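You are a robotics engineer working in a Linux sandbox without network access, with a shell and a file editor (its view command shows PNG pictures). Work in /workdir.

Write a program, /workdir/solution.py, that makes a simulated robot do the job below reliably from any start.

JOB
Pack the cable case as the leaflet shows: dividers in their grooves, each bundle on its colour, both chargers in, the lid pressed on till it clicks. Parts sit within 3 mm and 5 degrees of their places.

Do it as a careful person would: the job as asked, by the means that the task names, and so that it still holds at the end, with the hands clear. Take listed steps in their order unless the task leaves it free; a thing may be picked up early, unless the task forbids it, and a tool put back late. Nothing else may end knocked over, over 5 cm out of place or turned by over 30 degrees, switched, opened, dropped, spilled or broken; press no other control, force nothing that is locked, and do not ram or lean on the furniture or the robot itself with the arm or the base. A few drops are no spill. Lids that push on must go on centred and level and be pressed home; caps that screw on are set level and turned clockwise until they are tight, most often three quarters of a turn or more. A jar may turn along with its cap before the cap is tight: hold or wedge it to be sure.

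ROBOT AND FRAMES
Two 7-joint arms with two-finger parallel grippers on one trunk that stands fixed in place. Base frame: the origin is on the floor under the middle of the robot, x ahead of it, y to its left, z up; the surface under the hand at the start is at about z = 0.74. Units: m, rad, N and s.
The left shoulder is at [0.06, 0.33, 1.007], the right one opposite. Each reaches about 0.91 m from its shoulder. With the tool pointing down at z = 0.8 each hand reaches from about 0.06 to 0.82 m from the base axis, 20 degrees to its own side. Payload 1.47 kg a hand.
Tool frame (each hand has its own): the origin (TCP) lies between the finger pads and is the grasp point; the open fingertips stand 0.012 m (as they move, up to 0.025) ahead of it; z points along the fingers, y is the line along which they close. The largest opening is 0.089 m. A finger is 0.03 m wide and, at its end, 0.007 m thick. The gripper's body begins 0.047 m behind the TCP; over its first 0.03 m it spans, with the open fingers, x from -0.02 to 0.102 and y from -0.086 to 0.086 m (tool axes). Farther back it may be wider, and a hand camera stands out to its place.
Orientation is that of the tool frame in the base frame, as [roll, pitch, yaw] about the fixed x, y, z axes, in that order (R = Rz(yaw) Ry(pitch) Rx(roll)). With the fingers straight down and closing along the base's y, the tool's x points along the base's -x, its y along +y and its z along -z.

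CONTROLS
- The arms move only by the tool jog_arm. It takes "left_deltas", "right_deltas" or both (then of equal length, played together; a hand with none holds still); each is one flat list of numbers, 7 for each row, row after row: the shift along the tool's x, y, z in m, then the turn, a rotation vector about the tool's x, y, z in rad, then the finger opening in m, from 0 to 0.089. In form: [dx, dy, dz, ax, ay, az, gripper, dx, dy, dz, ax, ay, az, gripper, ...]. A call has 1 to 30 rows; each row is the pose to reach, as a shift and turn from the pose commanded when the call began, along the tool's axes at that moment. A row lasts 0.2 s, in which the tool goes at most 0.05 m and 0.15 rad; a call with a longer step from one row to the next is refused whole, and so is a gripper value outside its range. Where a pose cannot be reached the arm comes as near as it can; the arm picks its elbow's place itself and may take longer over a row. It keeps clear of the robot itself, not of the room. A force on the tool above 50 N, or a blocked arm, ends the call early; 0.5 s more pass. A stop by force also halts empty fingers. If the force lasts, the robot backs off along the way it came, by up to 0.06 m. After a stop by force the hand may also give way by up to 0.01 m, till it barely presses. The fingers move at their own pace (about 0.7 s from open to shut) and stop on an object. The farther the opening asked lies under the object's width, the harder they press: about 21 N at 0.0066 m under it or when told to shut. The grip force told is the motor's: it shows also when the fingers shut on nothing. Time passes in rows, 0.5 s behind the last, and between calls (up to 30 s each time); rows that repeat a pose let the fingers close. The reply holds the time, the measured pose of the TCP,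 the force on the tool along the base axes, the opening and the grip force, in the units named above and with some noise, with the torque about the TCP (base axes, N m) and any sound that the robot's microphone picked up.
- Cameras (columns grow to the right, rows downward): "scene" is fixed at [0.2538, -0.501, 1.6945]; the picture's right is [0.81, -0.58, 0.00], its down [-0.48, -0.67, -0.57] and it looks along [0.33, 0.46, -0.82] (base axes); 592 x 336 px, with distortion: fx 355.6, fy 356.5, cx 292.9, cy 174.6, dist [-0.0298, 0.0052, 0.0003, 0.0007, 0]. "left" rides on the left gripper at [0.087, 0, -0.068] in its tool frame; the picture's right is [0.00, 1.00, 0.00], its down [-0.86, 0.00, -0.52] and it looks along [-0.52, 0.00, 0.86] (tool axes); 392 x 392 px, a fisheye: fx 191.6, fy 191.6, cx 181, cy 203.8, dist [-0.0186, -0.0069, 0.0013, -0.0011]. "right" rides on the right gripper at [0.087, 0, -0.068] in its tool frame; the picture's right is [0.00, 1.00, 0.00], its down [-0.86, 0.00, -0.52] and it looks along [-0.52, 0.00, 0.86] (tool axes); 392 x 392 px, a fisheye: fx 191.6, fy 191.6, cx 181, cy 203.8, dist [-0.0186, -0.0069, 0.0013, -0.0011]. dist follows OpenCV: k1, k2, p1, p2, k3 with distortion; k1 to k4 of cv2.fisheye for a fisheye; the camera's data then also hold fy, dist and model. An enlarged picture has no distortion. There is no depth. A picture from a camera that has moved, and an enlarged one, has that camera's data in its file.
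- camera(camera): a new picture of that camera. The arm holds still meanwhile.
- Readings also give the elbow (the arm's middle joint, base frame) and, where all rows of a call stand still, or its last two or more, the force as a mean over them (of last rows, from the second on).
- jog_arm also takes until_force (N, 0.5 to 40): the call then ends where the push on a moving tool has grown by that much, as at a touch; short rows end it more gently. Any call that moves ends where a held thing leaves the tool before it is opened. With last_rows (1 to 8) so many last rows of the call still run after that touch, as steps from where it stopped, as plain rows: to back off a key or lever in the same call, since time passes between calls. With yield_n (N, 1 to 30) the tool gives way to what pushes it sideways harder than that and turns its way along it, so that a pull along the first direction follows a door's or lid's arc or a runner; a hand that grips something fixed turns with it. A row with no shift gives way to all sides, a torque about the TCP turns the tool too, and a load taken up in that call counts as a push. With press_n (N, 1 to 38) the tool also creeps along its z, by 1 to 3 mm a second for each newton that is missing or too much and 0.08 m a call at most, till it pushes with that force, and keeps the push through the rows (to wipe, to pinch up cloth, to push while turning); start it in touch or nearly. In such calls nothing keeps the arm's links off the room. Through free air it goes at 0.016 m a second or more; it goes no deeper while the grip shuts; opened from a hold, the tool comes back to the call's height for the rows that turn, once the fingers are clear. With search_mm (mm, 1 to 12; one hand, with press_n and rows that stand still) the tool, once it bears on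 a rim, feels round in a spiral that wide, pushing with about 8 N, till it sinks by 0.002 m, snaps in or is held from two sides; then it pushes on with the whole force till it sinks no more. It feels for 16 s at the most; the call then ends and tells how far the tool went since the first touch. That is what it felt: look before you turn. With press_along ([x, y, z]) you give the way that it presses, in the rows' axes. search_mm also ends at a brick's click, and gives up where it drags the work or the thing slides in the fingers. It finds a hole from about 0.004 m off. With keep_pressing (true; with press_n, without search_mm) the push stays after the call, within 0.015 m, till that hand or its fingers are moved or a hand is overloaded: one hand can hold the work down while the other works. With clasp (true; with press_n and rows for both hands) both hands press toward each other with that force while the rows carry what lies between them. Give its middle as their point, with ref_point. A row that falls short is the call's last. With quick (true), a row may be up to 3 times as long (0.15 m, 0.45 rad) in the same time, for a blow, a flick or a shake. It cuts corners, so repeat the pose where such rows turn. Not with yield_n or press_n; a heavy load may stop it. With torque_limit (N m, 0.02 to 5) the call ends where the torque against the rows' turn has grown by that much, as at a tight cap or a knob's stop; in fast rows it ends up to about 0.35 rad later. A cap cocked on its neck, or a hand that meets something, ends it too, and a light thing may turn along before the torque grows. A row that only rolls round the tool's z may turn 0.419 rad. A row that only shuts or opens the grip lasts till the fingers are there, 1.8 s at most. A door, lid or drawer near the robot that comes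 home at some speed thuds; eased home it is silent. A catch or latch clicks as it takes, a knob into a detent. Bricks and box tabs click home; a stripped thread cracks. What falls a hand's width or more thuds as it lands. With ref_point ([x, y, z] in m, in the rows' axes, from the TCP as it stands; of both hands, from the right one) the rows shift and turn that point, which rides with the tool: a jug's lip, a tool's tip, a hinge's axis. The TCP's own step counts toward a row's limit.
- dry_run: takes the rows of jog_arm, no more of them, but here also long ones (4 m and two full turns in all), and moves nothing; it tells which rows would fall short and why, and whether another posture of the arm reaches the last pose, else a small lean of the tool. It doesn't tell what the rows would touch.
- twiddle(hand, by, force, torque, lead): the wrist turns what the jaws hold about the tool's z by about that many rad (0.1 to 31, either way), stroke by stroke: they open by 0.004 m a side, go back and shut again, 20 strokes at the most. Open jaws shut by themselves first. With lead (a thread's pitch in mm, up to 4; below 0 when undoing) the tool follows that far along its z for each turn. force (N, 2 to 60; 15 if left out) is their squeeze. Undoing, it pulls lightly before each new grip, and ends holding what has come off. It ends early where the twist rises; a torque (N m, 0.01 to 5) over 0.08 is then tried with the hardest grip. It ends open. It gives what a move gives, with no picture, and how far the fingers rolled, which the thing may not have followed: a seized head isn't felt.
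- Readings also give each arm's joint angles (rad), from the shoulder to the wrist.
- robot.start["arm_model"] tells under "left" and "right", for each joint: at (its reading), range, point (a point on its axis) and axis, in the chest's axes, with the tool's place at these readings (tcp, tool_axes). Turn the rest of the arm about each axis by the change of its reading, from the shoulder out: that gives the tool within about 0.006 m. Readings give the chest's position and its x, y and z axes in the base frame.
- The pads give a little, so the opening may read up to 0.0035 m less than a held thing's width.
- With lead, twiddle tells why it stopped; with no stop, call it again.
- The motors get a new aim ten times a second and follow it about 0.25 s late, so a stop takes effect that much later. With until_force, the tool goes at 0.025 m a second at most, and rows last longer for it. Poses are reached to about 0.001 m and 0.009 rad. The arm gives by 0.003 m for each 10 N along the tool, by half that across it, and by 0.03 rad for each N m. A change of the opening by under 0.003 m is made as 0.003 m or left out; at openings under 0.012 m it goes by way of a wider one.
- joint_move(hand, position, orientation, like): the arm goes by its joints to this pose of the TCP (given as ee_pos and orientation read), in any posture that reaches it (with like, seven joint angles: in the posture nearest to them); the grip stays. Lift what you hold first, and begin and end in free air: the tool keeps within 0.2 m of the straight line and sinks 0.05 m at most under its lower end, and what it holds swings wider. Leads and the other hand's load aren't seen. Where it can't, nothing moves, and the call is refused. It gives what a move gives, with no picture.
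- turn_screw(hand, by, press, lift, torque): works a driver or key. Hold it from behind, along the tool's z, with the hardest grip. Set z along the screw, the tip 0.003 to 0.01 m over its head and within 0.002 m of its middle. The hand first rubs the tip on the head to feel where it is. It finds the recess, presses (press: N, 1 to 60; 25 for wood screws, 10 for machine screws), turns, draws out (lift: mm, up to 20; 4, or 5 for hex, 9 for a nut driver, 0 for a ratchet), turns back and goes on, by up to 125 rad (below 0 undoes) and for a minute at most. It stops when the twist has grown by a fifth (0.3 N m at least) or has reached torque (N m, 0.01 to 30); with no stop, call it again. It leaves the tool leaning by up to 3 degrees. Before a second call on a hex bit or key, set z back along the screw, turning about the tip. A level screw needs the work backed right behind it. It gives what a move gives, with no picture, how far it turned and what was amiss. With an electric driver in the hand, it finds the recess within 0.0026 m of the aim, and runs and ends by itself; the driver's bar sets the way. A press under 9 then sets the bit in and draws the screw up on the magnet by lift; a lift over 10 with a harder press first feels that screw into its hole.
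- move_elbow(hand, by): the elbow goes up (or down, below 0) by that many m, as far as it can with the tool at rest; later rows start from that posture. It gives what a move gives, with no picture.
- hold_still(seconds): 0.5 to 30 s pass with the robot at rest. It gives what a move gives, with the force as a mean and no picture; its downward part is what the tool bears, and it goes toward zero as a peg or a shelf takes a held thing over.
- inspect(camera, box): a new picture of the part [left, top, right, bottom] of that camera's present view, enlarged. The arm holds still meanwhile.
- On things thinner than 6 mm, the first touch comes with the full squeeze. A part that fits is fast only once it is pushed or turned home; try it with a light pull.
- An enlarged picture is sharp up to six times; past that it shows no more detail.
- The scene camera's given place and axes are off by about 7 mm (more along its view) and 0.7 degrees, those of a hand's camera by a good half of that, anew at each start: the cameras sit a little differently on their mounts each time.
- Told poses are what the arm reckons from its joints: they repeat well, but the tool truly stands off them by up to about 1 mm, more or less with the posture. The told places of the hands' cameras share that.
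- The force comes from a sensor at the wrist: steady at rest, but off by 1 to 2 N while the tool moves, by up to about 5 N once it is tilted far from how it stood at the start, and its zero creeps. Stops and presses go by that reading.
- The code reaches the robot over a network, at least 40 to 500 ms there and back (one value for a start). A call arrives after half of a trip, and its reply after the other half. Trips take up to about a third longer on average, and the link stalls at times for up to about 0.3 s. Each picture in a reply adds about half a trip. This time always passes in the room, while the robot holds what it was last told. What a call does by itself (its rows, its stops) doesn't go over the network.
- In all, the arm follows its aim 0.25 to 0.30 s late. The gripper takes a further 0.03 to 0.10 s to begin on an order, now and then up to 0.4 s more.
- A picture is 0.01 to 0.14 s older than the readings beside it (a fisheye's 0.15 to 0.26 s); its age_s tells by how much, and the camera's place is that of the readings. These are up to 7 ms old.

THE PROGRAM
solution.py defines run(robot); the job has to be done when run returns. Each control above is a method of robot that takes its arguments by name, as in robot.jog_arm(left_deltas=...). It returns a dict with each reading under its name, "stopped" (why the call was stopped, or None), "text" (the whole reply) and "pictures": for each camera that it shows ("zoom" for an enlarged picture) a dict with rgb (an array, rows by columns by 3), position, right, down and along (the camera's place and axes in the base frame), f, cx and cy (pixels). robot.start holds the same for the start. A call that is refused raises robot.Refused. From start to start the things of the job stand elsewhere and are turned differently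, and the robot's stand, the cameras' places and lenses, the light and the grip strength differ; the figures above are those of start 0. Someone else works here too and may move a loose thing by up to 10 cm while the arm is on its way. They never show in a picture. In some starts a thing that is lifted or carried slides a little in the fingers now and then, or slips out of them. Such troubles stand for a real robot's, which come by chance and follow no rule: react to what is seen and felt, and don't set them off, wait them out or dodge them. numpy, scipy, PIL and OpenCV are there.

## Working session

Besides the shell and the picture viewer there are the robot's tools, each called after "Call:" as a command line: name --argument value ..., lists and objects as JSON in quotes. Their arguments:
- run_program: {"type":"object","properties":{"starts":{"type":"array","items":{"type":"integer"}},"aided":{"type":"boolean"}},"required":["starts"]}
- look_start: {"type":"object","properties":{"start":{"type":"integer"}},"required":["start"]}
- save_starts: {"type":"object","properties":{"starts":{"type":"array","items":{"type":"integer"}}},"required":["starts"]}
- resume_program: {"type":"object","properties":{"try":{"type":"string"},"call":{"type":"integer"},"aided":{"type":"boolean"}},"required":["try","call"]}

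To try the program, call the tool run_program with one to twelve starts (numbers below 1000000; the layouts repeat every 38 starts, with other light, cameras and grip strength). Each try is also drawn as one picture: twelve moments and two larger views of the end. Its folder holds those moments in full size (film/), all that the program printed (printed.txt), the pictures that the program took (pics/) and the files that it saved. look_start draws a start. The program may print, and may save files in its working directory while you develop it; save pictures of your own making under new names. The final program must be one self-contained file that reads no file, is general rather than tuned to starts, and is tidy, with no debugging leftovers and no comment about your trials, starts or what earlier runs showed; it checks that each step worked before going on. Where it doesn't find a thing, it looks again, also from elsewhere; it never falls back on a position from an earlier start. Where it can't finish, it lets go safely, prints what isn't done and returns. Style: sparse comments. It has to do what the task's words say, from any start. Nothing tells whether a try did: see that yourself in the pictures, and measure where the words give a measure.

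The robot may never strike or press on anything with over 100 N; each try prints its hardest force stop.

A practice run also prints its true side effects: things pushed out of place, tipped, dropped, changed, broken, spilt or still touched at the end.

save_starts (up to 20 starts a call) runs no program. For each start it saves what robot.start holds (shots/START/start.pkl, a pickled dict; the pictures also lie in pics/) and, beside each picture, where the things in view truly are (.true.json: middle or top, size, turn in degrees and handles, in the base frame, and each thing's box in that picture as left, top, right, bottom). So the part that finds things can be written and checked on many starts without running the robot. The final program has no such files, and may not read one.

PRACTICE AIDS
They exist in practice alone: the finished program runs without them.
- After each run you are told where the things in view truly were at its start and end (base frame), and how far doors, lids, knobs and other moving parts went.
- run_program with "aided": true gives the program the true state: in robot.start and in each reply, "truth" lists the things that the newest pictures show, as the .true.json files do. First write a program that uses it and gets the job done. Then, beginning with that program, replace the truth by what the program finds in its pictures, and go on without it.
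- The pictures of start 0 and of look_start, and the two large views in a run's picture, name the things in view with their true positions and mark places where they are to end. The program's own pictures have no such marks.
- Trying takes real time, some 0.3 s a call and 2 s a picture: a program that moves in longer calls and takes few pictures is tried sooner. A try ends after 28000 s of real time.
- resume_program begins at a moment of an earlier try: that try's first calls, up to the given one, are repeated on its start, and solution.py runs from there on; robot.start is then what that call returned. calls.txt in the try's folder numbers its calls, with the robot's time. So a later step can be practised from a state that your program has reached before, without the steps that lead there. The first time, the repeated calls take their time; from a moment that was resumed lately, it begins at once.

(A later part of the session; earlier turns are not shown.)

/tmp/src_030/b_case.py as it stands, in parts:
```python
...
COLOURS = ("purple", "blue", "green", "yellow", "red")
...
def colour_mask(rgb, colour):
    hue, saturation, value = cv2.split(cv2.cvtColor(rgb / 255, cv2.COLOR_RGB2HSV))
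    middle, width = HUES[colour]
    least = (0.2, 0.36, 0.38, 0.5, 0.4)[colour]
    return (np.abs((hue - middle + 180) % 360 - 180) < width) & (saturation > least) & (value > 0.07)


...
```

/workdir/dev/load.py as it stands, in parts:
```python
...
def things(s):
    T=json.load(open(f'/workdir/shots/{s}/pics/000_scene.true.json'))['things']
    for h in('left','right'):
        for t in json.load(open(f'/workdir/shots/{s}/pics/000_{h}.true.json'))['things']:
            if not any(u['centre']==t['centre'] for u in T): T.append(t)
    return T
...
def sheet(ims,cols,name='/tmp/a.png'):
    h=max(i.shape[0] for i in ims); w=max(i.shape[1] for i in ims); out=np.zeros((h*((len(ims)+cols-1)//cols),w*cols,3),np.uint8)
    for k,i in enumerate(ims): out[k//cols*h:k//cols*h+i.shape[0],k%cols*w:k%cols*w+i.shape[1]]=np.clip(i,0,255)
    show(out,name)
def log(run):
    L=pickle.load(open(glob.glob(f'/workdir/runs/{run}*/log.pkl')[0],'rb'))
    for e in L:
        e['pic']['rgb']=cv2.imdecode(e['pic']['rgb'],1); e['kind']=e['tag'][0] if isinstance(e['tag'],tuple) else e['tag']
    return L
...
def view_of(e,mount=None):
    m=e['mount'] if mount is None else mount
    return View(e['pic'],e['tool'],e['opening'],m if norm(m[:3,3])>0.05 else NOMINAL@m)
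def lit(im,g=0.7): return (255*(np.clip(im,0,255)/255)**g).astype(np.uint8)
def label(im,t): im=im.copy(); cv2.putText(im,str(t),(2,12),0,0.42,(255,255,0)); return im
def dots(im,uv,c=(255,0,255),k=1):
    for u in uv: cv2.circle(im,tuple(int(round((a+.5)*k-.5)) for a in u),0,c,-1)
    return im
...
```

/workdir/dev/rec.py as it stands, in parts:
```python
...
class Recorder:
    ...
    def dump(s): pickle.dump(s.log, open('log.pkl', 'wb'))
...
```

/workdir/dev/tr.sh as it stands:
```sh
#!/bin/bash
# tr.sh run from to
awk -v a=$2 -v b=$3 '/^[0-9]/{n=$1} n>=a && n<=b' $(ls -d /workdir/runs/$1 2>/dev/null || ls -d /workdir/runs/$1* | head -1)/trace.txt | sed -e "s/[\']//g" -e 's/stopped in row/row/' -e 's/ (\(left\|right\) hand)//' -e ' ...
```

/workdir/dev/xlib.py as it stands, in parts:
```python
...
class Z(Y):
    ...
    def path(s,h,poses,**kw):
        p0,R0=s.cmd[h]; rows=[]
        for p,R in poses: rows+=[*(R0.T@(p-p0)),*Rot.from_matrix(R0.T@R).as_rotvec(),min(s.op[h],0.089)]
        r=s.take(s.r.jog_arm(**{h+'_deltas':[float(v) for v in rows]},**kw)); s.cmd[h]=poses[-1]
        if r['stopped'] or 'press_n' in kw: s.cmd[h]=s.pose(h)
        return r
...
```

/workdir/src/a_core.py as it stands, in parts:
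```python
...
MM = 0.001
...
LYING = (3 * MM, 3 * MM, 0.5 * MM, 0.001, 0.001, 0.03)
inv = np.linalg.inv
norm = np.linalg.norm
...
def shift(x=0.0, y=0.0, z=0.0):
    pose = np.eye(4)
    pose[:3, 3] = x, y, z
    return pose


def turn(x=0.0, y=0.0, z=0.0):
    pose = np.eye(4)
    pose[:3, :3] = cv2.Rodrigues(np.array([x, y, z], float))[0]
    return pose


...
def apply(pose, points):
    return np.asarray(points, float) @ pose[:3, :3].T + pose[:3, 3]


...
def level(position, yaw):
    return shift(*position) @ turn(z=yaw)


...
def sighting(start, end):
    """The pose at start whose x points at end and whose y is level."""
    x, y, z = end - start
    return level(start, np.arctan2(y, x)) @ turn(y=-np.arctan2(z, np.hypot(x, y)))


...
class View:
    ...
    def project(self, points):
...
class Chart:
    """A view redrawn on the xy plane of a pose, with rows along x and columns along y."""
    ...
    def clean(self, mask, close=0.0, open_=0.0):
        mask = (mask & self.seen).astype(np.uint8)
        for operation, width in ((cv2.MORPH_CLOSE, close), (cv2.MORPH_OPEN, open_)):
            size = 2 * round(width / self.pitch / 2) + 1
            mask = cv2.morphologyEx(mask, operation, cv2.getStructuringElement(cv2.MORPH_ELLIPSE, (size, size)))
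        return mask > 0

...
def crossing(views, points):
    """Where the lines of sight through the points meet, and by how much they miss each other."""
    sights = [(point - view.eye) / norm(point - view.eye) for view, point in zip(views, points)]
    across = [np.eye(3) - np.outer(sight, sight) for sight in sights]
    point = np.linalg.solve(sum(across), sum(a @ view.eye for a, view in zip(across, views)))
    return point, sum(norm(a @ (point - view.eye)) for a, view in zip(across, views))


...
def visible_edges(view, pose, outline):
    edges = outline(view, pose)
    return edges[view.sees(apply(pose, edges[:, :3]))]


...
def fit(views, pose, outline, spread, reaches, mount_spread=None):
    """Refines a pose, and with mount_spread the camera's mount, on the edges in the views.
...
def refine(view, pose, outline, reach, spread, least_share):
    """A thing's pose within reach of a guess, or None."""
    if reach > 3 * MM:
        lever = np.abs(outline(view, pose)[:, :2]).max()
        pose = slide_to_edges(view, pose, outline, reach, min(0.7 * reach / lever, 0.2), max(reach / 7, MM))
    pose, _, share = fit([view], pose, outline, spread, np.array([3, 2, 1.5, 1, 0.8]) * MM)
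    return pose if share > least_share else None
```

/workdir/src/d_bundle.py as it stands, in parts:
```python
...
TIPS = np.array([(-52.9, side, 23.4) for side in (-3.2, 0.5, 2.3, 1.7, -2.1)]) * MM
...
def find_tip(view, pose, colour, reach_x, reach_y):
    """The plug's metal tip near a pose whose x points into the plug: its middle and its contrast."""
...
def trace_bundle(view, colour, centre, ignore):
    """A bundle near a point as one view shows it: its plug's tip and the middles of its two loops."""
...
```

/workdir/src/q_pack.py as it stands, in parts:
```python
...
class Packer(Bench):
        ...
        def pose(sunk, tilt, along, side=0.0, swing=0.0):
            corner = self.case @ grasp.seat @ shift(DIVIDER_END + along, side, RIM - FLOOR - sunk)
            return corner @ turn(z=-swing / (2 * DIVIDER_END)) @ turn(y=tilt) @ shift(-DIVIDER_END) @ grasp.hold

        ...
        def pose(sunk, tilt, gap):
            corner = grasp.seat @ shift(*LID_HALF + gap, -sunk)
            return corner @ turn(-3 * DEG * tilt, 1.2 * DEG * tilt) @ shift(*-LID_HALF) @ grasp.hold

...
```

```bash
cd /workdir && cat > /tmp/t21.py <<'E'
exec(open('/workdir/dev/load.py').read())
ims=[]
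for run,ns in (('031_start3',(466,469,481)),('031_start11',(544,547))):
  for e in log(run):
    if e['n'] in ns:
        v=view_of(e); t=[t for t in e['truth'] if t['name']=='case lid']
        im=lit(e['pic']['rgb'])
        if t:
            t=t[0]; P=level((*t['centre'][:2],0.748),np.radians(t['yaw'])); print(run,e['n'],t['centre'],t['yaw'], e['tool'][:3,3]*1000)
            ed=visible_edges(v,P,lid_outline); dots(im,v.project(apply(P,ed[:,:3])))
            s=refine(v,P,lid_outline,10*MM,LYING,0.1); print('   share',fit([v],s,lid_outline,(0,)*6,[1.5*MM])[2],fit([v],s,lid_ends,(0,)*6,[1.5*MM])[2],len(ed),len(visible_edges(v,s,lid_ends)))
        ims.append(label(im,e['n']))
sheet(ims,3)
E
python3 /tmp/t21.py
```

```text
031_start11 544 [0.76, -0.171, 0.762] -90.0 [684.5 -82.1 931.2]
   share 0.8913043478260869 0.7413793103448276 184 58
031_start11 547 [0.775, -0.251, 0.762] -90.0 [ 759.9 -174.4  827.7]
   share 0.6455696202531646 0.0 74 29
```

```bash
cd /workdir && sed -i "s|glob.glob(f'/workdir/runs/{run}\*/log.pkl')\[0\]|sorted(glob.glob(f'/workdir/runs/{run}*/log.pkl'),key=len)[0]|" dev/load.py && python3 /tmp/t21.py
```

```text
031_start3 466 [0.718, -0.06, 0.762] -90.0 [630.5 -86.8 928.2]
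   share 0.6521739130434783 0.9655172413793104 184 58
031_start3 469 [0.712, -0.084, 0.763] -90.0 [718.2 -63.2 827.9]
   share 0.6796116504854369 0.0 99 29
031_start3 481 [0.701, -0.121, 0.762] -90.0 [ 694.6 -124.4  828.3]
   share 0.9907407407407407 1.0 108 29
031_start11 544 [0.76, -0.171, 0.762] -90.0 [684.5 -82.1 931.2]
   share 0.8913043478260869 0.7413793103448276 184 58
031_start11 547 [0.775, -0.251, 0.762] -90.0 [ 759.9 -174.4  827.7]
   share 0.6455696202531646 0.0 74 29
```

View /tmp/a.png

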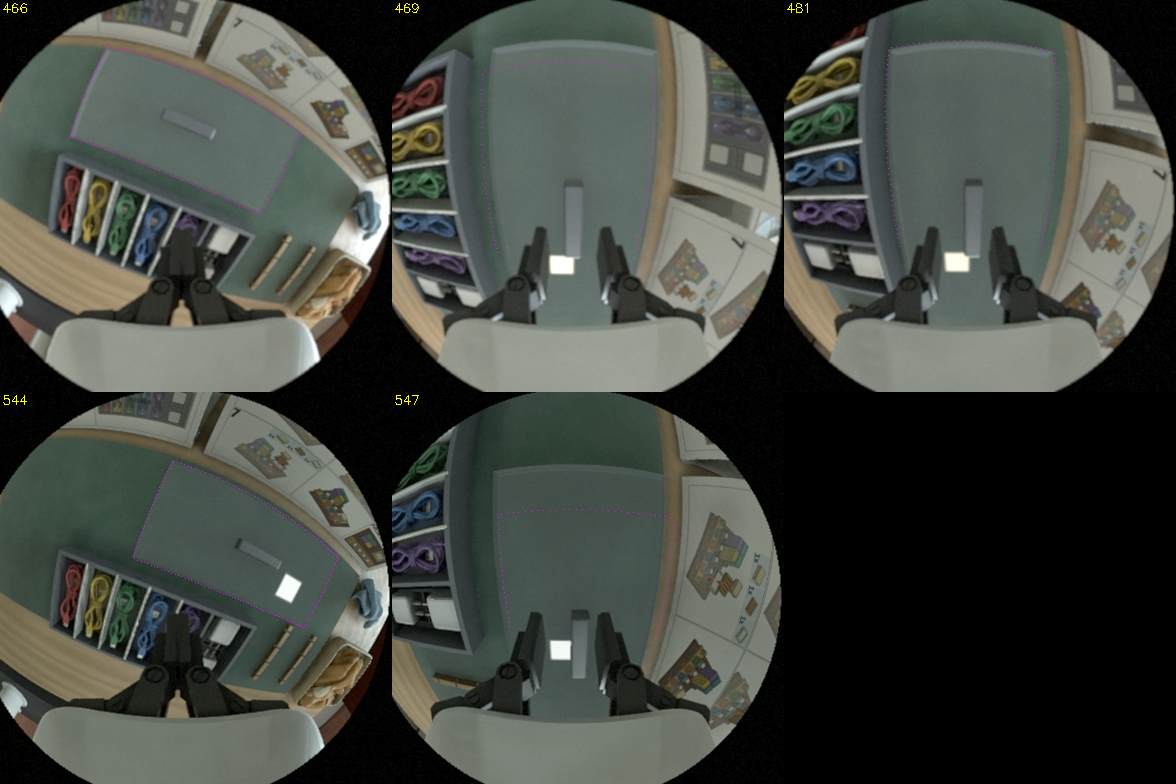

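```bash
cd /workdir && n=$(grep -n "note lane 2" runs/031_start3/trace.txt | cut -d: -f1); sed -n "$((n-62)),${n}p" runs/031_start3/trace.txt | grep -o "^[0-9]* " | sed -n '1p;$p'; dev/tr.sh 031_start3 262 305 | grep -v "travel.swing" | cut -c1-175
```

```text
223 
 

262 t402.8 probe.feel left [-53. 35.5 60.1] F[-0.3, 0.0, 0.1] el0.24,0.2 op0.0116 g26.0 | bundle [26.4 1.5 57. ] yaw 0.0 tilt 12 | probe 1
263 t405.0 lower_bundle.feel left [-53.3 34.4 51.6] F[-0.6, 0.0, 2.1] el0.23,0.2 op0.0116 g26.0 | bundle [27.4 0.4 56. ] yaw 1.0 tilt 12
264 t406.4 release.grip left [-53.4 34.5 51.3] F[-0.4, 0.1, 0.5] el0.23,0.2 op0.0144 g0.0 | bundle [27.1 0.6 56.6] yaw 0.0 tilt 16
265 t408.4 move.play left [-53.2 35.3 66.4] F[0.1, 0.5, 0.3] el0.24,0.2 op0.0144 g0.1 
266 t409.8 move.play left [-53.3 34.7 97.6] F[-0.3, 0.2, 0.5] el0.25,0.2 op0.0304 g0.0 
267 t410.8 move.play left [-53.7 35.4 117.2] F[-0.1, 0.1, 0.3] el0.26,0.2 op0.0304 g0.1 
269 t414.3 move.play left [-222.3 387.8 232.4] F[-0.5, 0.0, 0.4] el0.33,-0.0 op0.0304 g0.1 
271 t417.2 move.play right [-86.4 -5.2 76.2] F[-0.3, 0.7, 0.7] el-0.28,0.1 op0.0 g21.0 | note lane 2 [-0.24 -0.98 0. ]
273 t418.6 move.play right [-86.1 -6.5 117.2] F[-0.2, 0.5, 0.3] el-0.29,0.1 op0.0 g20.7 
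275 t421.3 move.play right [-218.7 -272.9 232.1] F[-0.3, 0.6, 0.1] el-0.33,-0.0 op0.0 g21.4 
277 t424.1 move.play left [ 3.8 315.1 188.2] F[-0.2, -0.1, 0.3] el0.32,0.1 op0.0 g19.4 
280 t426.5 move.play left [-111.5 198.7 109.7] F[-0.3, -0.1, 0.6] el0.32,0.0 op0.0 g19.7 
282 t427.6 move.play left [-111.5 198.6 117.5] F[-0.2, 0.0, 0.3] el0.32,0.0 op0.0 g18.7 
284 t429.8 move.play left [-81.3 283.1 109.7] F[-0.1, 0.2, 0.6] el0.32,0.0 op0.0 g18.5 
286 t431.0 move.play left [-81.3 283.4 116.8] F[-0.2, 0.1, 0.2] el0.33,0.0 op0.0 g18.9 
288 t433.6 move.play left [-219.4 387. 232. ] F[-0.3, -0.4, 0.4] el0.33,-0.0 op0.0 g19.1 
290 t436.2 move.play right [-208.7 -47.6 179.8] F[-0.3, 0.7, 0.5] el-0.38,0.0 op0.0 g21.0 
293 t440.4 move.play right [-32.6 220.5 73.2] F[-0.3, 0.7, 0.0] el-0.14,0.0 op0.038 g0.0 
295 t441.5 move.play right [-31.6 222.3 73.3] F[-0.3, 0.5, 0.1] el-0.14,0.0 op0.038 g0.2 
296 t445.3 take.feel right [-32.3 222.5 33.1] F[-0.3, 0.7, 0.1] el-0.14,0.0 op0.038 g0.1 
297 t446.3 take.grip right [-32.3 222.6 33.3] F[-0.3, 0.9, 0.3] el-0.14,0.0 op0.0244 g25.9 
298 t448.4 move.play right [-32.3 222. 78.6] F[-0.2, 0.5, -0.4] el-0.14,0.0 op0.0244 g25.6 | bundle [-6.7 0.4 20.4] yaw 152.0 tilt 1
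299 t449.6 move.play right [-32.2 222.3 96. ] F[-0.4, 0.5, -0.3] el-0.14,0.0 op0.0244 g25.9 | bundle [-6.8 0.1 20.8] yaw 152.0 tilt 1
300 t453.2 glide.play right [-154.2 2.2 95.8] F[-0.5, 0.7, -0.5] el-0.28,-0.2 op0.0244 g26.0 | bundle [-6.2 1.5 20.6] yaw 90.0 tilt 1
301 t454.8 move.play right [-154. 1.8 48.7] F[-0.2, 0.5, -0.3] el-0.26,-0.2 op0.0244 g25.9 | bundle [-6.8 1.3 20.5] yaw 90.0 tilt 1
302 t459.1 put_down.feel right [-153.8 2.8 25.2] F[-0.3, 0.7, 0.2] el-0.24,-0.2 op0.0244 g25.9 row 19: TOUCH | bundle [-6.8 1.1 20. ] yaw 90.0 tilt 1
303 t460.1 release.grip right [-153.9 2.8 25.2] F[-0.4, 0.7, -0.1] el-0.24,-0.2 op0.038 g0.0 | bundle [-6.8 1.2 20. ] yaw 90.0 tilt 0
304 t461.9 move.play right [-154.3 2.3 75.6] F[-0.4, 0.7, -0.3] el-0.27,-0.2 op0.038 g0.0 
305 t463.1 move.play right [-153.9 2.3 117. ] F[-0.5, 0.7, 0.0] el-0.29,-0.2 op0.0 g20.9 
```

```bash
cd /workdir && dev/tr.sh 031_start3 244 262 | cut -c1-175; cat > /tmp/t22.py <<'E'
exec(open('/workdir/dev/load.py').read())
ims=[]
for e in log('031_start3'):
    if 236<=e['n']<=273:
        ims.append(label(cv2.resize(lit(e['pic']['rgb']),(330,330)),str(e['n'])+e['stack'][-3]))
        print(e['n'],[(t['centre'],t['yaw'],t['tilt']) for t in e['truth'] if t['name']=='cable bundle' and t['tilt']>3])
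sheet(ims,4)
E
python3 /tmp/t22.py
```

```text
245 t374.1 move.play left [-20.5 421.1 117. ] F[0.0, 0.4, 0.7] el0.33,-0.1 op0.0208 g0.0 
246 t377.3 travel.swing left [ 34.8 328.8 117. ] F[0.0, 0.1, 0.5] el0.29,-0.0 op0.0208 g0.0 
247 t378.3 move.play left [ 34.4 329.4 87.6] F[-0.5, 0.1, 0.7] el0.28,-0.1 op0.0208 g0.1 
249 t379.4 move.play left [ 35.1 330.3 87.9] F[-0.1, -0.1, 0.7] el0.28,-0.1 op0.0208 g0.0 
250 t383.2 take.feel left [ 35. 329.9 47.2] F[-0.3, 0.0, 0.4] el0.28,-0.1 op0.0208 g0.1 
251 t384.2 take.grip left [ 35.2 330.3 48.2] F[-0.1, 0.0, 0.6] el0.28,-0.1 op0.0116 g25.7 
252 t386.2 move.play left [ 35.4 330.3 92.9] F[-0.2, 0.0, 0.3] el0.28,-0.1 op0.0116 g25.6 | bundle [26.5 0.8 57.4] yaw 74.0 tilt 14
253 t387.2 move.play left [ 35.3 330.1 95.6] F[-0.1, 0.1, -0.1] el0.28,-0.1 op0.0116 g25.5 | bundle [26.8 0.9 57.2] yaw 74.0 tilt 14
254 t391.2 glide.play left [-53.9 128.3 96.4] F[0.1, 0.1, 0.1] el0.28,0.1 op0.0116 g25.7 | bundle [26.3 1.4 57. ] yaw -2.0 tilt 13
255 t392.2 move.play left [-52.9 127.9 96.4] F[-0.5, 0.2, 0.1] el0.28,0.1 op0.0116 g25.4 | bundle [26.3 1.1 57. ] yaw -2.0 tilt 13 | note bundle [-0.08 0.03 -0.93]
257 t394.4 glide.play left [-52.7 34.9 96.7] F[-0.1, 0.2, -0.1] el0.25,0.2 op0.0116 g26.1 | bundle [25.7 0.9 57.3] yaw -1.0 tilt 12
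258 t395.4 move.play left [-53. 35. 96.5] F[-0.1, 0.3, 0.4] el0.25,0.2 op0.0116 g25.8 | bundle [26.1 1. 57.3] yaw -1.0 tilt 12
260 t397.0 move.play left [-53.6 35. 86.8] F[0.0, 0.2, 0.1] el0.25,0.2 op0.0116 g25.8 | bundle [25.8 1.1 57.5] yaw 0.0 tilt 12
261 t401.8 probe.feel left [-53. 35.5 62.9] F[-0.2, 0.2, 0.3] el0.24,0.2 op0.0116 g26.4 | bundle [26.1 0.5 57.7] yaw 0.0 tilt 12
262 t402.8 probe.feel left [-53. 35.5 60.1] F[-0.3, 0.0, 0.1] el0.24,0.2 op0.0116 g26.0 | bundle [26.4 1.5 57. ] yaw 0.0 tilt 12 | probe 1
237 [([0.601, 0.319, 0.757], 73.0, 20)]
240 [([0.601, 0.319, 0.757], 73.0, 20)]
244 [([0.601, 0.319, 0.757], 73.0, 20)]
248 [([0.601, 0.319, 0.757], 73.0, 20)]
256 [([0.548, 0.068, 0.808], -2.0, 13)]
259 [([0.547, -0.024, 0.808], -1.0, 12)]
272 [([0.548, -0.024, 0.764], 0.0, 16)]
```

View /tmp/a.png

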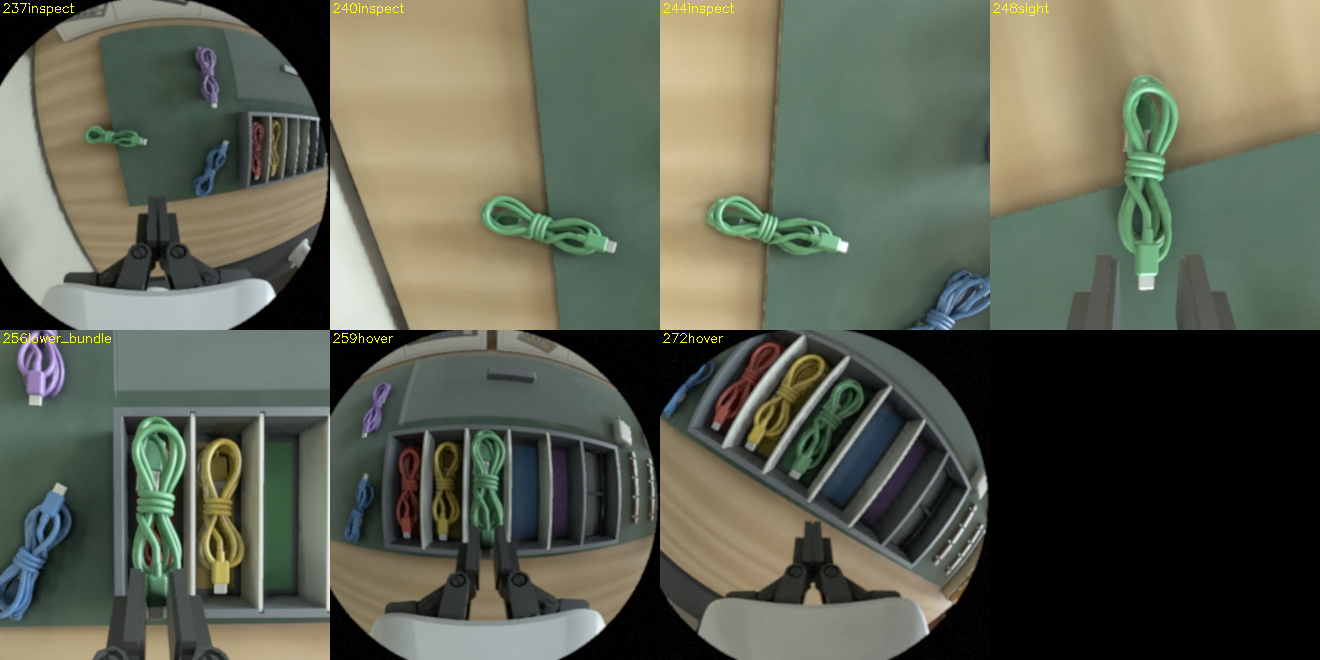

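```bash
cd /workdir && cat > /tmp/t23.py <<'E'
exec(open('/workdir/dev/load.py').read())
for k in range(38):
    T=things(k); c=[t for t in T if t['name']=='cable case'][0]
    print(k,' '.join(f"{t['tilt']}@{t['centre'][2]*1000-740:.0f}" for t in T if t['name']=='cable bundle' and t['tilt']>1), 'C',[t['tilt'] for t in T if t['name']=='travel charger' and t['tilt']>1],end=' | ')
print([t for t in T if t['name']=='cable bundle'][0])
E
python3 /tmp/t23.py; ls runs | tr '\n' ' '
```

```text
0  C [] | 1 10@18 C [] | 2 6@18 6@18 C [] | 3 20@17 C [] | 4 6@18 31@17 C [] | 5 7@13 C [] | 6 7@17 C [] | 7  C [] | 8 7@17 C [12] | 9 6@21 C [] | 10 10@18 C [] | 11 8@17 6@20 C [] | 12 23@17 C [] | 13  C [] | 14  C [] | 15 2@20 8@18 C [] | 16 8@17 C [] | 17 8@17 C [] | 18  C [] | 19 6@17 6@18 C [] | 20 6@18 18@17 C [] | 21 5@17 C [] | 22 2@13 C [] | 23 28@15 8@20 C [16] | 24 20@17 C [] | 25  C [] | 26 3@19 8@17 18@19 C [] | 27 6@18 7@18 C [] | 28 7@17 167@12 C [] | 29 19@19 6@18 C [13] | 30 7@19 C [] | 31 8@17 C [] | 32 8@17 6@18 C [15] | 33 10@20 C [] | 34 6@18 C [] | 35 17@18 22@17 C [] | 36 7@17 C [] | 37  C [] | {'name': 'cable bundle', 'centre': [0.766, 0.271, 0.761], 'size': [0.112, 0.031, 0.026], 'yaw': 3.0, 'tilt': 0, 'foot_top_z': [0.748, 0.774], 'box': [176, 117, 191, 157]}
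002_start1 004_start4 005_start4 006_start4 007_start4 008_start4 009_start4 010_start4 010_start5 011_start4 011_start5 012_start4 012_start5 013_start4 013_start5 014_start4 014_start5 015_start4 015_start5 016_start0 016_start13 016_start14 016_start22 016_start7 017_start14 017_start5 018_start28 018_start6 019_start28 019_start6 020_start12 020_start16 020_start23 020_start27 020_start29 020_start35 020_start4 020_start66 020_start70 020_start8 021_start0 021_start14 021_start5 021_start6 022_start0 023_start0 023_start14 023_start5 023_start6 024_start0 024_start6 025_start0 025_start14 025_start5 026_start5 027_start14 027_start15 027_start3 027_start35 028_start14 029_start15 029_start27 029_start3 029_start35 029_start6 030_start1 030_start11 030_start15 030_start2 030_start27 030_start3 030_start6 030_start8 031_start11 031_start28 031_start3 031_start35 
```

```bash
cd /workdir && cat > /tmp/t24.py <<'E'
exec(open('/workdir/dev/load.py').read())
import collections
data=[]
for run in sorted(os.listdir('runs')):
    if run[:3] not in ('027','029','030','031'): continue
    L=log(run)
    for i,e in enumerate(L):
        st=e['stack']
        if 'take_bundle' in st and e['pic'].get('model') is None and e['truth']:
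            v=view_of(e); B=[t for t in e['truth'] if t['name']=='cable bundle']
            if not B: continue
            mid=np.array(v.rgb.shape[1::-1])/2
            t=min(B,key=lambda t:norm(v.project(np.array(t['centre']))-mid))
            c=np.array(t['centre']); col=np.argmax([colour_mask(Chart(v,level(c,np.radians(t['yaw'])),0.04,0.01,MM).rgb,k).sum() for k in range(5)])
            data.append(dict(run=run,n=e['n'],kind='sight' if 'sight' in st else 'stereo',e=e,t=t,col=col))
pickle.dump(data,open('/tmp/bundles.pkl','wb'))
print(len(data),collections.Counter((d['kind'],d['col']) for d in data))
E
python3 /tmp/t24.py; cat > /tmp/t25.py <<'E'
exec(open('/workdir/dev/load.py').read())
D=pickle.load(open('/tmp/bundles.pkl','rb'))
ign=lambda chart: np.zeros(chart.x.shape,bool)
S=[d for d in D if d['kind']=='stereo']
res={k:[] for k in range(5)}
i=0
while i<len(S)-1:
    a,b=S[i],S[i+1]
    if a['run']!=b['run'] or b['n']-a['n']>5 or a['col']!=b['col']: i+=1; continue
    i+=2; V=[view_of(a['e']),view_of(b['e'])]; c=np.array(a['t']['centre'])+(0,0,0.002)
    tr=[trace_bundle(v,a['col'],c,ign) for v in V]
    if any(t is None for t in tr): print('none',a['run'],a['n'],a['col'],a['t']['tilt']); continue
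    (tip, miss), (near, _), (far, _) = (crossing(V, points) for points in zip(*tr))
    ax=sighting(near,far); p=apply(inv(ax),tip)*1000
    res[a['col']].append((a['t']['tilt'],p[1],p[2],np.degrees(np.arcsin(ax[2,0]))))
for k in res: print(COLOURS[k],' '.join(f"{t}:{y:.1f},{z:.0f},p{p:.0f}" for t,y,z,p in sorted(res[k])))
E
python3 /tmp/t25.py
```

```text
173 Counter({('stereo', np.int64(2)): 44, ('stereo', np.int64(1)): 44, ('stereo', np.int64(4)): 26, ('stereo', np.int64(3)): 24, ('sight', np.int64(3)): 12, ('sight', np.int64(4)): 8, ('stereo', np.int64(0)): 6, ('sight', np.int64(2)): 4, ('sight', np.int64(1)): 3, ('sight', np.int64(0)): 2})
none 031_start28 292 1 167
none 031_start28 304 1 167
none 031_start28 352 1 167
none 031_start28 364 1 167
none 031_start28 424 1 167
none 031_start28 433 1 167
none 031_start28 442 1 167
none 031_start28 502 1 167
none 031_start28 514 1 167
none 031_start28 574 1 167
none 031_start28 586 1 167
none 031_start28 646 1 167
none 031_start28 658 1 167
none 031_start28 718 1 167
none 031_start28 730 1 167
purple 0:-0.7,9,p-0 0:-0.4,7,p-2
blue 0:1.3,7,p1 0:1.6,7,p-2 0:1.8,6,p-2 0:1.8,7,p2 0:1.9,7,p2 0:2.0,7,p1 0:2.3,6,p1
green 0:-1.1,11,p1 0:-0.2,10,p1 0:-0.1,10,p0 0:-0.0,10,p0 0:0.0,10,p0 0:0.0,9,p-0 0:1.5,6,p1 0:1.6,6,p1 0:1.7,5,p0 0:1.8,6,p0 0:1.8,5,p-0 0:1.9,6,p1 0:1.9,6,p1 0:1.9,5,p-0 0:2.0,5,p0 0:2.2,6,p0 0:2.3,9,p-0 0:2.3,5,p-0 0:3.2,3,p-1 6:2.0,5,p-3 7:3.2,3,p-0 20:-0.3,6,p-3
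yellow 0:1.0,12,p3 0:1.6,5,p1 0:1.7,4,p0 0:1.8,4,p0 0:1.8,3,p-0 0:1.8,5,p1 0:1.8,4,p0 0:1.8,5,p0 0:1.9,4,p0 0:2.2,8,p1 8:1.3,0,p2 16:4.0,4,p6
red 0:-2.5,11,p2 0:-2.4,10,p1 0:-2.3,9,p0 0:-2.3,9,p1 0:-2.2,9,p0 0:-2.2,9,p1 0:-2.2,6,p2 0:-2.1,6,p2 0:-2.0,6,p2 0:-2.0,6,p2 0:-1.9,5,p2 0:-1.8,5,p2
```

```bash
cd /workdir && cat > /tmp/t24.py <<'E'
exec(open('/workdir/dev/load.py').read())
import collections
data=[]
for run in sorted(os.listdir('runs')):
    if run[:3] < '025' or not os.path.exists(f'runs/{run}/log.pkl'): continue
    L=log(run)
    for i,e in enumerate(L):
        st=e['stack']
        kind='sight' if 'take_bundle' in st and 'sight' in st else 'hand' if st[-3:-2]==['lower_bundle'] else 'lane' if 'centre_bundle' in st else None
        if kind and e['truth']:
            v=view_of(e); B=[t for t in e['truth'] if t['name']=='cable bundle']
            if not B: continue
            p=apply(e['tool'],(0.028,0,0.09 if kind!='hand' else 0.056))
            t=min(B,key=lambda t:norm(p-t['centre']))
            c=np.array(t['centre']); col=int(np.argmax([colour_mask(Chart(v,level(c,np.radians(t['yaw'])),0.04,0.01,MM).rgb,k).sum() for k in range(5)]))
            e=dict(e); e.pop('truth')
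            data.append(dict(run=run,n=e['n'],kind=kind,e=e,t=t,col=col,aside='set_aside' in st))
pickle.dump(data,open('/tmp/bundles.pkl','wb'))
print(len(data),collections.Counter((d['kind'],d['col']) for d in data))
E
python3 /tmp/t24.py; cat > /tmp/t25.py <<'E'
exec(open('/workdir/dev/load.py').read())
D=pickle.load(open('/tmp/bundles.pkl','rb'))
ims=[]
for col in range(5):
  for kind in ('sight','hand'):
    S=[d for d in D if d['kind']==kind and d['col']==col and not d['aside']]
    S.sort(key=lambda d:d['t']['tilt'])
    for d in (S[0],S[len(S)//2],S[-1]):
        v=view_of(d['e']); P=level(np.array(d['t']['centre'])+(0,0,0.002),np.radians(d['t']['yaw']))
        ch=Chart(v,P@turn(z=np.pi),0.066,0.022,0.3*MM)
        ims.append(label(lit(ch.rgb),f"{kind} {d['t']['tilt']}"))
sheet(ims,12)
E
python3 /tmp/t25.py
```

```text
171 Counter({('hand', 3): 26, ('hand', 4): 21, ('hand', 0): 17, ('hand', 1): 17, ('hand', 2): 17, ('sight', 3): 12, ('lane', 4): 10, ('lane', 3): 9, ('lane', 2): 9, ('lane', 1): 8, ('lane', 0): 8, ('sight', 4): 8, ('sight', 2): 4, ('sight', 1): 3, ('sight', 0): 2})
```

View /tmp/a.png

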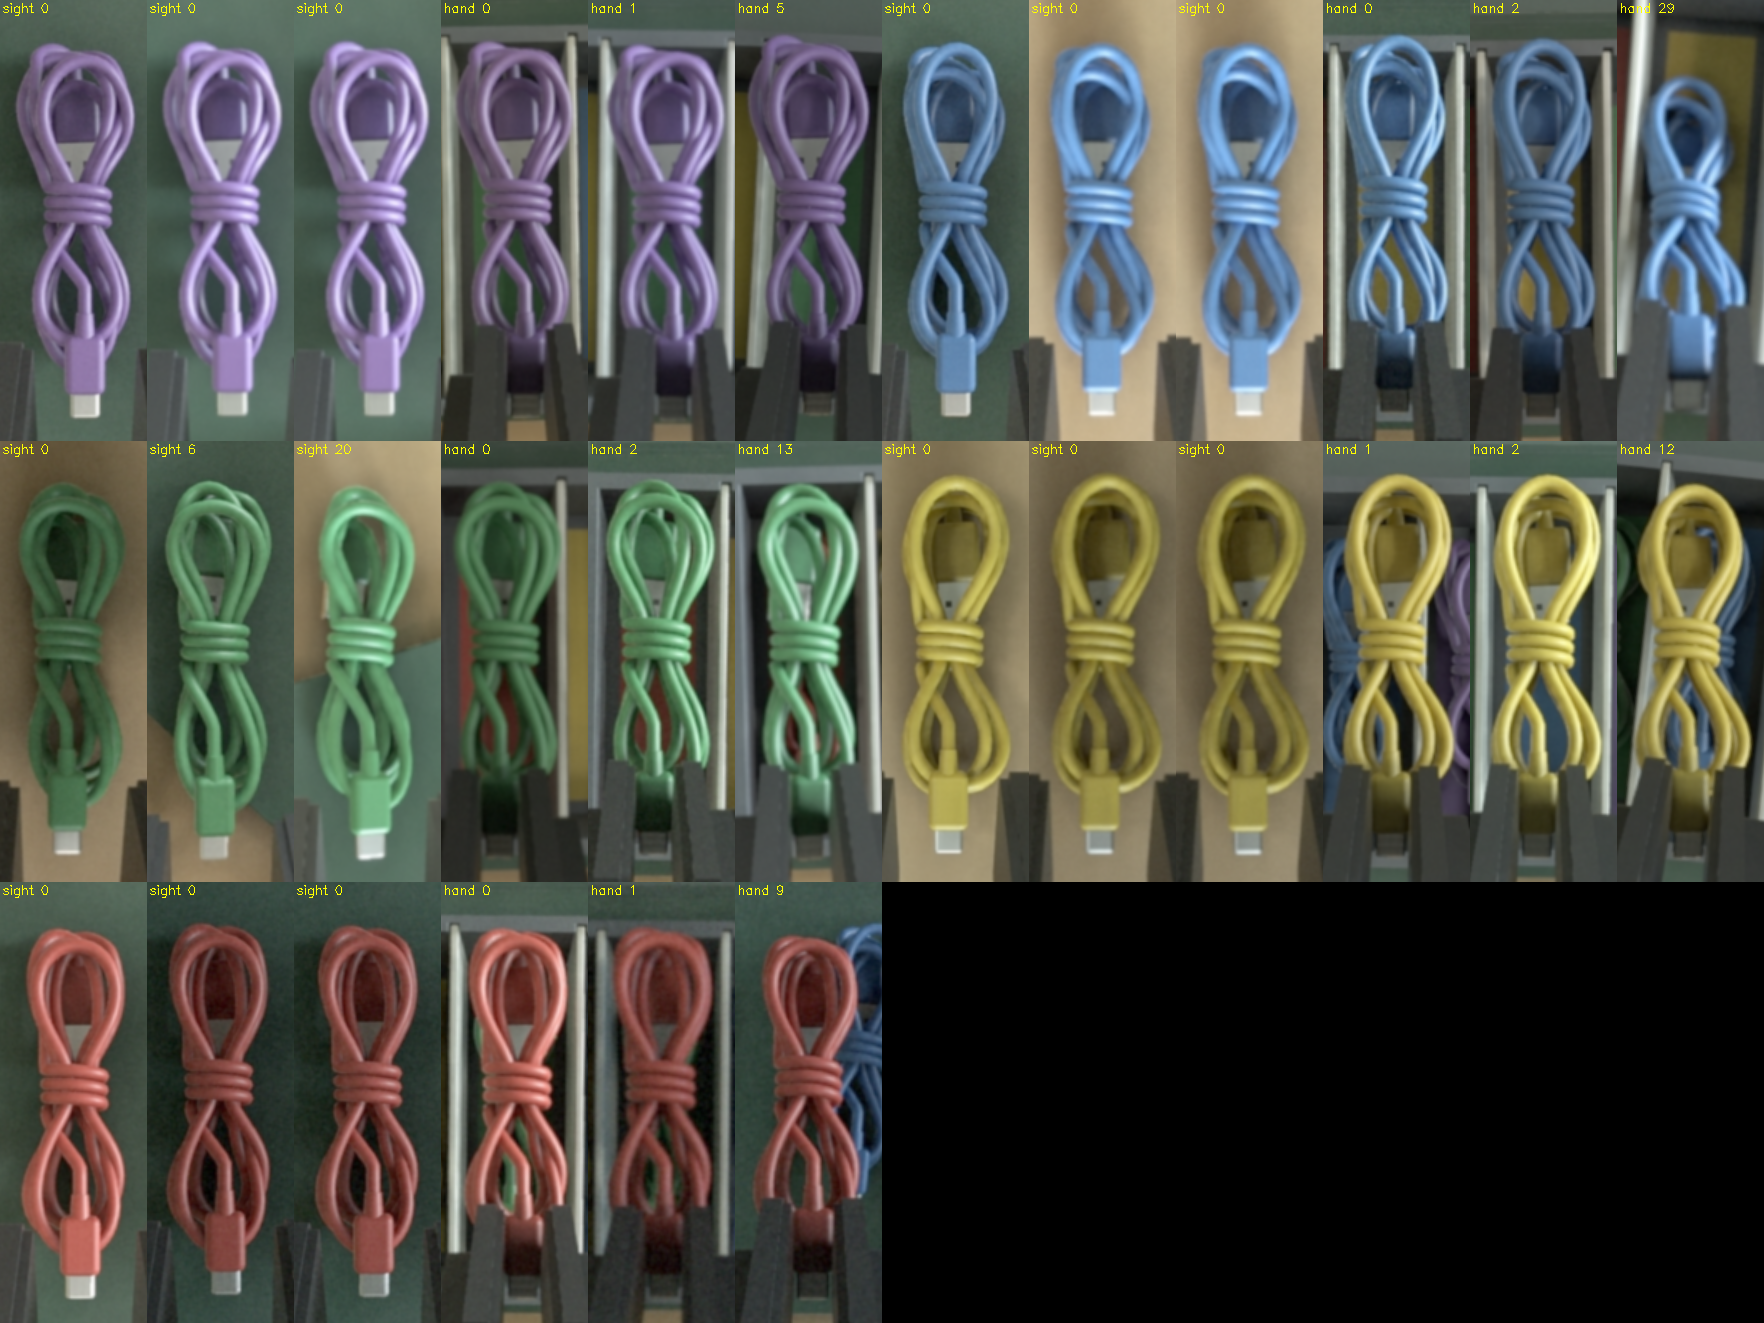

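```bash
cd /workdir && cat > /tmp/t26.py <<'E'
exec(open('/workdir/dev/load.py').read())
D=pickle.load(open('/tmp/bundles.pkl','rb'))
ign=lambda chart: np.zeros(chart.x.shape,bool)
def flanks(view,pose,colour):
    chart=Chart(view,pose@shift(z=0.015),0.06,0.024,0.25*MM)
    rgb=chart.rgb
    chroma=np.ptp(rgb,axis=2)*(colour_mask(rgb,colour)&chart.seen)
    mask=chroma>0.45*np.percentile(chroma[chroma>0],70)
    mask=chart.clean(mask,1*MM,1.5*MM)
    out=[]
    for x0,x1 in ((-0.028,-0.012),(0.0,0.008),(0.022,0.042)):
        rows=(chart.x[:,0]>x0)&(chart.x[:,0]<x1)&mask.any(1)
        lo=mask[rows].argmax(1); hi=mask.shape[1]-1-mask[rows,::-1].argmax(1)
        y=chart.y[0]; out.append(((x0+x1)/2,np.mean(y[lo]+y[hi])/2,np.mean(y[hi]-y[lo])))
    return np.array(out)
for col in range(5):
  for kind in ('sight','hand'):
    o=[]
    for d in D:
        if d['kind']!=kind or d['col']!=col or d['aside']: continue
        v=view_of(d['e']); P=level(np.array(d['t']['centre'])-(0,0,0.013),np.radians(d['t']['yaw']))
        if kind=='sight':
            tip,_=find_tip(v,P@shift(*TIPS[col]),col,0.01,0.01)
        else:
            T=d['e']['tool']; tip=apply(T,(-0.0105,0,0.0165))
        if tip is None: continue
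        tip=apply(inv(P),tip); f=flanks(v,P,col)
        line=np.polyfit([-0.053,f[2,0]],[tip[1],f[2,1]],1)
        o.append((d['t']['tilt'],(f[0,1]-np.polyval(line,f[0,0]))*1000,(f[1,1]-np.polyval(line,f[1,0]))*1000))
    print(COLOURS[col],kind,' '.join(f"{t}:{a:.1f}/{b:.1f}" for t,a,b in sorted(o)))
E
python3 /tmp/t26.py
```

```text
purple sight 0:0.2/-0.5 0:0.4/0.0
purple hand 0:-0.0/-0.7 0:0.0/-0.4 0:0.1/-1.1 1:-0.4/-0.6 1:-0.3/-1.1 1:-0.3/-1.0 1:-0.2/-1.0 1:-0.1/-0.6 1:-0.1/-0.7 1:0.1/-0.3 1:0.1/-0.8 1:0.2/-0.6 1:0.2/-0.7 1:0.3/-0.6 1:0.3/-0.2 2:0.3/-0.5 5:-0.4/-0.2
blue sight 0:-1.4/-0.0 0:-1.2/0.1
blue hand 0:-2.0/-0.4 0:-1.7/-0.7 0:-1.4/-0.5 0:-1.4/-0.3 0:-1.2/-0.8 1:-1.9/-0.2 1:-1.6/-0.5 1:-1.5/-0.6 2:-1.7/-0.3 2:-1.7/-0.6 2:-1.7/-0.3 2:-1.5/-0.6 2:-1.3/-0.8 4:-1.9/-0.1 4:-1.3/-0.4 4:-1.1/-0.4 29:-2.2/-0.9
green sight 0:-1.8/0.1 6:-1.4/0.7 20:1.1/1.7
green hand 0:-4.5/-1.0 0:-1.8/-0.5 1:-6.2/-1.1 1:-2.0/-0.5 1:-1.9/-0.1 1:-1.8/-0.7 1:-1.7/-0.4 2:-3.3/-0.5 2:-3.0/-0.5 2:-1.8/-0.3 2:-1.6/-0.1 2:-0.8/-1.0 3:-6.5/-0.8 3:-1.7/-0.7 6:-5.6/1.0 8:-0.6/0.2 13:2.7/0.3
yellow sight 0:-1.7/0.7 0:-1.5/0.5 0:-1.5/0.7 0:-1.5/0.6 0:-1.4/0.6 0:-1.4/0.6 0:-1.4/0.7 0:-1.4/0.7 0:-1.3/0.6 0:-1.2/0.7
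yellow hand 1:-1.8/0.2 1:-1.8/0.2 1:-1.5/0.3 1:-1.4/0.4 1:-1.3/1.3 2:-2.1/-1.3 2:-2.0/-0.6 2:-1.9/0.2 2:-1.8/-0.6 2:-1.8/-1.4 2:-1.7/0.1 2:-1.7/-0.1 2:-1.7/0.4 2:-1.6/-0.1 2:-1.3/0.3 2:-1.2/0.1 3:-2.1/-1.3 3:-2.1/-1.3 3:-2.1/-1.1 3:-2.0/-1.4 3:-1.7/0.8 4:-2.0/0.2 7:-2.2/-0.2 10:-1.5/0.3 11:-2.1/-1.0 12:-2.2/0.7
red sight 0:0.9/0.4 0:1.0/0.4 0:1.0/0.6 0:1.0/0.2 0:1.0/0.2 0:1.1/0.8 0:1.2/0.7 0:1.2/-0.2
red hand 0:0.4/-0.2 0:0.7/-0.2 0:0.8/0.0 0:0.9/0.1 0:1.0/0.4 0:1.0/0.2 1:0.4/-0.9 1:0.6/-0.6 1:0.6/0.1 1:0.6/0.1 1:0.6/0.3 1:0.6/-0.5 1:0.7/0.3 1:0.8/0.5 1:0.9/0.4 1:0.9/0.8 1:0.9/0.3 1:1.0/0.2 1:1.3/0.8 2:0.6/0.6 9:1.3/0.2
```

```bash
cd /workdir && cat > /tmp/t27.py <<'E'
exec(open('/workdir/dev/load.py').read())
D=pickle.load(open('/tmp/bundles.pkl','rb'))
def flank_middle(view,pose,colour,x0,x1):
    chart=Chart(view,pose@shift((x0+x1)/2,0,0.015),(x1-x0)/2,0.02,0.25*MM)
    strength=np.ptp(chart.rgb,axis=2)*colour_mask(chart.rgb,colour)
    mask=strength>0.5*np.percentile(strength,85)
    lo=mask.argmax(1); hi=mask.shape[1]-1-mask[:,::-1].argmax(1)
    y=chart.y[0]
    return np.median(y[lo]+y[hi])/2, np.median(y[hi]-y[lo]), mask, chart
ims=[]
for col in range(5):
  for kind in ('sight','hand','lane'):
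    o=[]
    for d in D:
        if d['kind']!=kind or d['col']!=col or d['aside']: continue
        v=view_of(d['e']); P=level(np.array(d['t']['centre'])-(0,0,0.013),np.radians(d['t']['yaw']))
        if kind!='hand':
            tip,_=find_tip(v,P@shift(*TIPS[col]),col,0.01,0.01)
        else:
            T=d['e']['tool']; tip=apply(T,(-0.0105,0,0.0165))
        if tip is None: continue
        tip=apply(inv(P),tip); n=flank_middle(v,P,col,-0.028,-0.012); f=flank_middle(v,P,col,0.022,0.042)
        line=np.polyfit([-0.053,0.032],[tip[1],f[0]],1)
        o.append((d['t']['tilt'],(n[0]-np.polyval(line,-0.02))*1000,n[1]*1000,f[1]*1000))
        if kind=='lane' and len(o)<4: ims.append(label(lit(Chart(v,P@shift(z=0.015)@turn(z=np.pi),0.066,0.024,0.5*MM).rgb),d['t']['tilt']))
    print(COLOURS[col],kind,' '.join(f"{t}:{a:.1f}" for t,a,b,c in sorted(o)), np.median(np.array(o)[:,2:],0))
sheet(ims,15)
E
python3 /tmp/t27.py
```

```text
purple sight 0:-0.1 0:0.1 [27.56 32.25]
purple hand 0:0.0 0:0.1 0:0.2 1:-0.2 1:-0.2 1:-0.2 1:-0.2 1:-0.1 1:-0.0 1:0.0 1:0.1 1:0.2 1:0.8 1:0.8 1:1.0 2:0.8 5:0.0 [27.5 30.5]
purple lane 0:0.2 0:0.5 0:0.6 0:0.6 0:0.8 0:0.8 0:1.1 0:1.3 [27.   30.13]
blue sight 0:-1.5 0:-1.3 [27.75 27.75]
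blue hand 0:-2.1 0:-1.8 0:-1.5 0:-1.4 0:-1.3 1:-2.0 1:-1.6 1:-1.5 2:-1.7 2:-1.7 2:-1.5 2:-1.4 2:-1.3 4:-2.1 4:-1.3 4:-1.3 29:-2.2 [27.5  27.75]
blue lane 0:-1.3 0:-0.7 0:-0.6 0:-0.3 0:-0.3 0:-0.2 0:-0.0 0:0.4 [26.75 27.13]
green sight 0:-1.8 6:-1.4 20:1.1 [26.75 29.  ]
green hand 0:-1.8 0:-1.1 1:-2.4 1:-2.1 1:-1.9 1:-1.8 1:-1.6 2:-2.2 2:-1.9 2:-1.8 2:-1.8 2:-1.3 3:-1.9 3:-1.4 6:-2.1 8:-1.2 13:-0.6 [26.38 28.75]
green lane 0:-1.3 0:-1.1 0:-1.1 0:-1.0 0:-0.7 0:-0.6 0:-0.5 0:-0.5 16:1.1 [26.75 28.5 ]
yellow sight 0:-1.8 0:-1.6 0:-1.6 0:-1.5 0:-1.5 0:-1.4 0:-1.4 0:-1.4 0:-1.3 0:-1.2 [31.69 31.5 ]
yellow hand 1:-1.8 1:-1.5 1:-1.4 1:-1.4 1:-1.3 2:-2.0 2:-1.9 2:-1.8 2:-1.7 2:-1.6 2:-1.6 2:-1.6 2:-1.5 2:-1.5 2:-1.3 2:-1.2 3:-2.0 3:-2.0 3:-1.9 3:-1.9 3:-1.7 4:-2.1 7:-2.2 10:-1.6 11:-2.0 12:-1.3 [30.5  28.13]
yellow lane 0:-1.8 0:-1.8 0:-1.7 0:-1.7 0:-1.7 0:-1.6 0:-1.3 0:-1.2 0:-1.0 [30.5 28.5]
red sight 0:0.9 0:0.9 0:1.0 0:1.1 0:1.1 0:1.1 0:1.2 0:1.2 [29. 27.]
red hand 0:0.7 0:0.8 0:1.0 0:1.1 0:1.1 0:1.2 1:0.4 1:0.5 1:0.5 1:0.5 1:0.6 1:0.8 1:0.8 1:0.8 1:0.8 1:0.8 1:0.8 1:0.9 1:1.1 2:0.4 9:1.8 [28.75 27.5 ]
red lane 0:0.7 0:0.8 0:0.9 0:0.9 0:1.1 0:1.3 0:1.5 0:1.5 0:1.6 0:1.7 [27.63 27.38]
```

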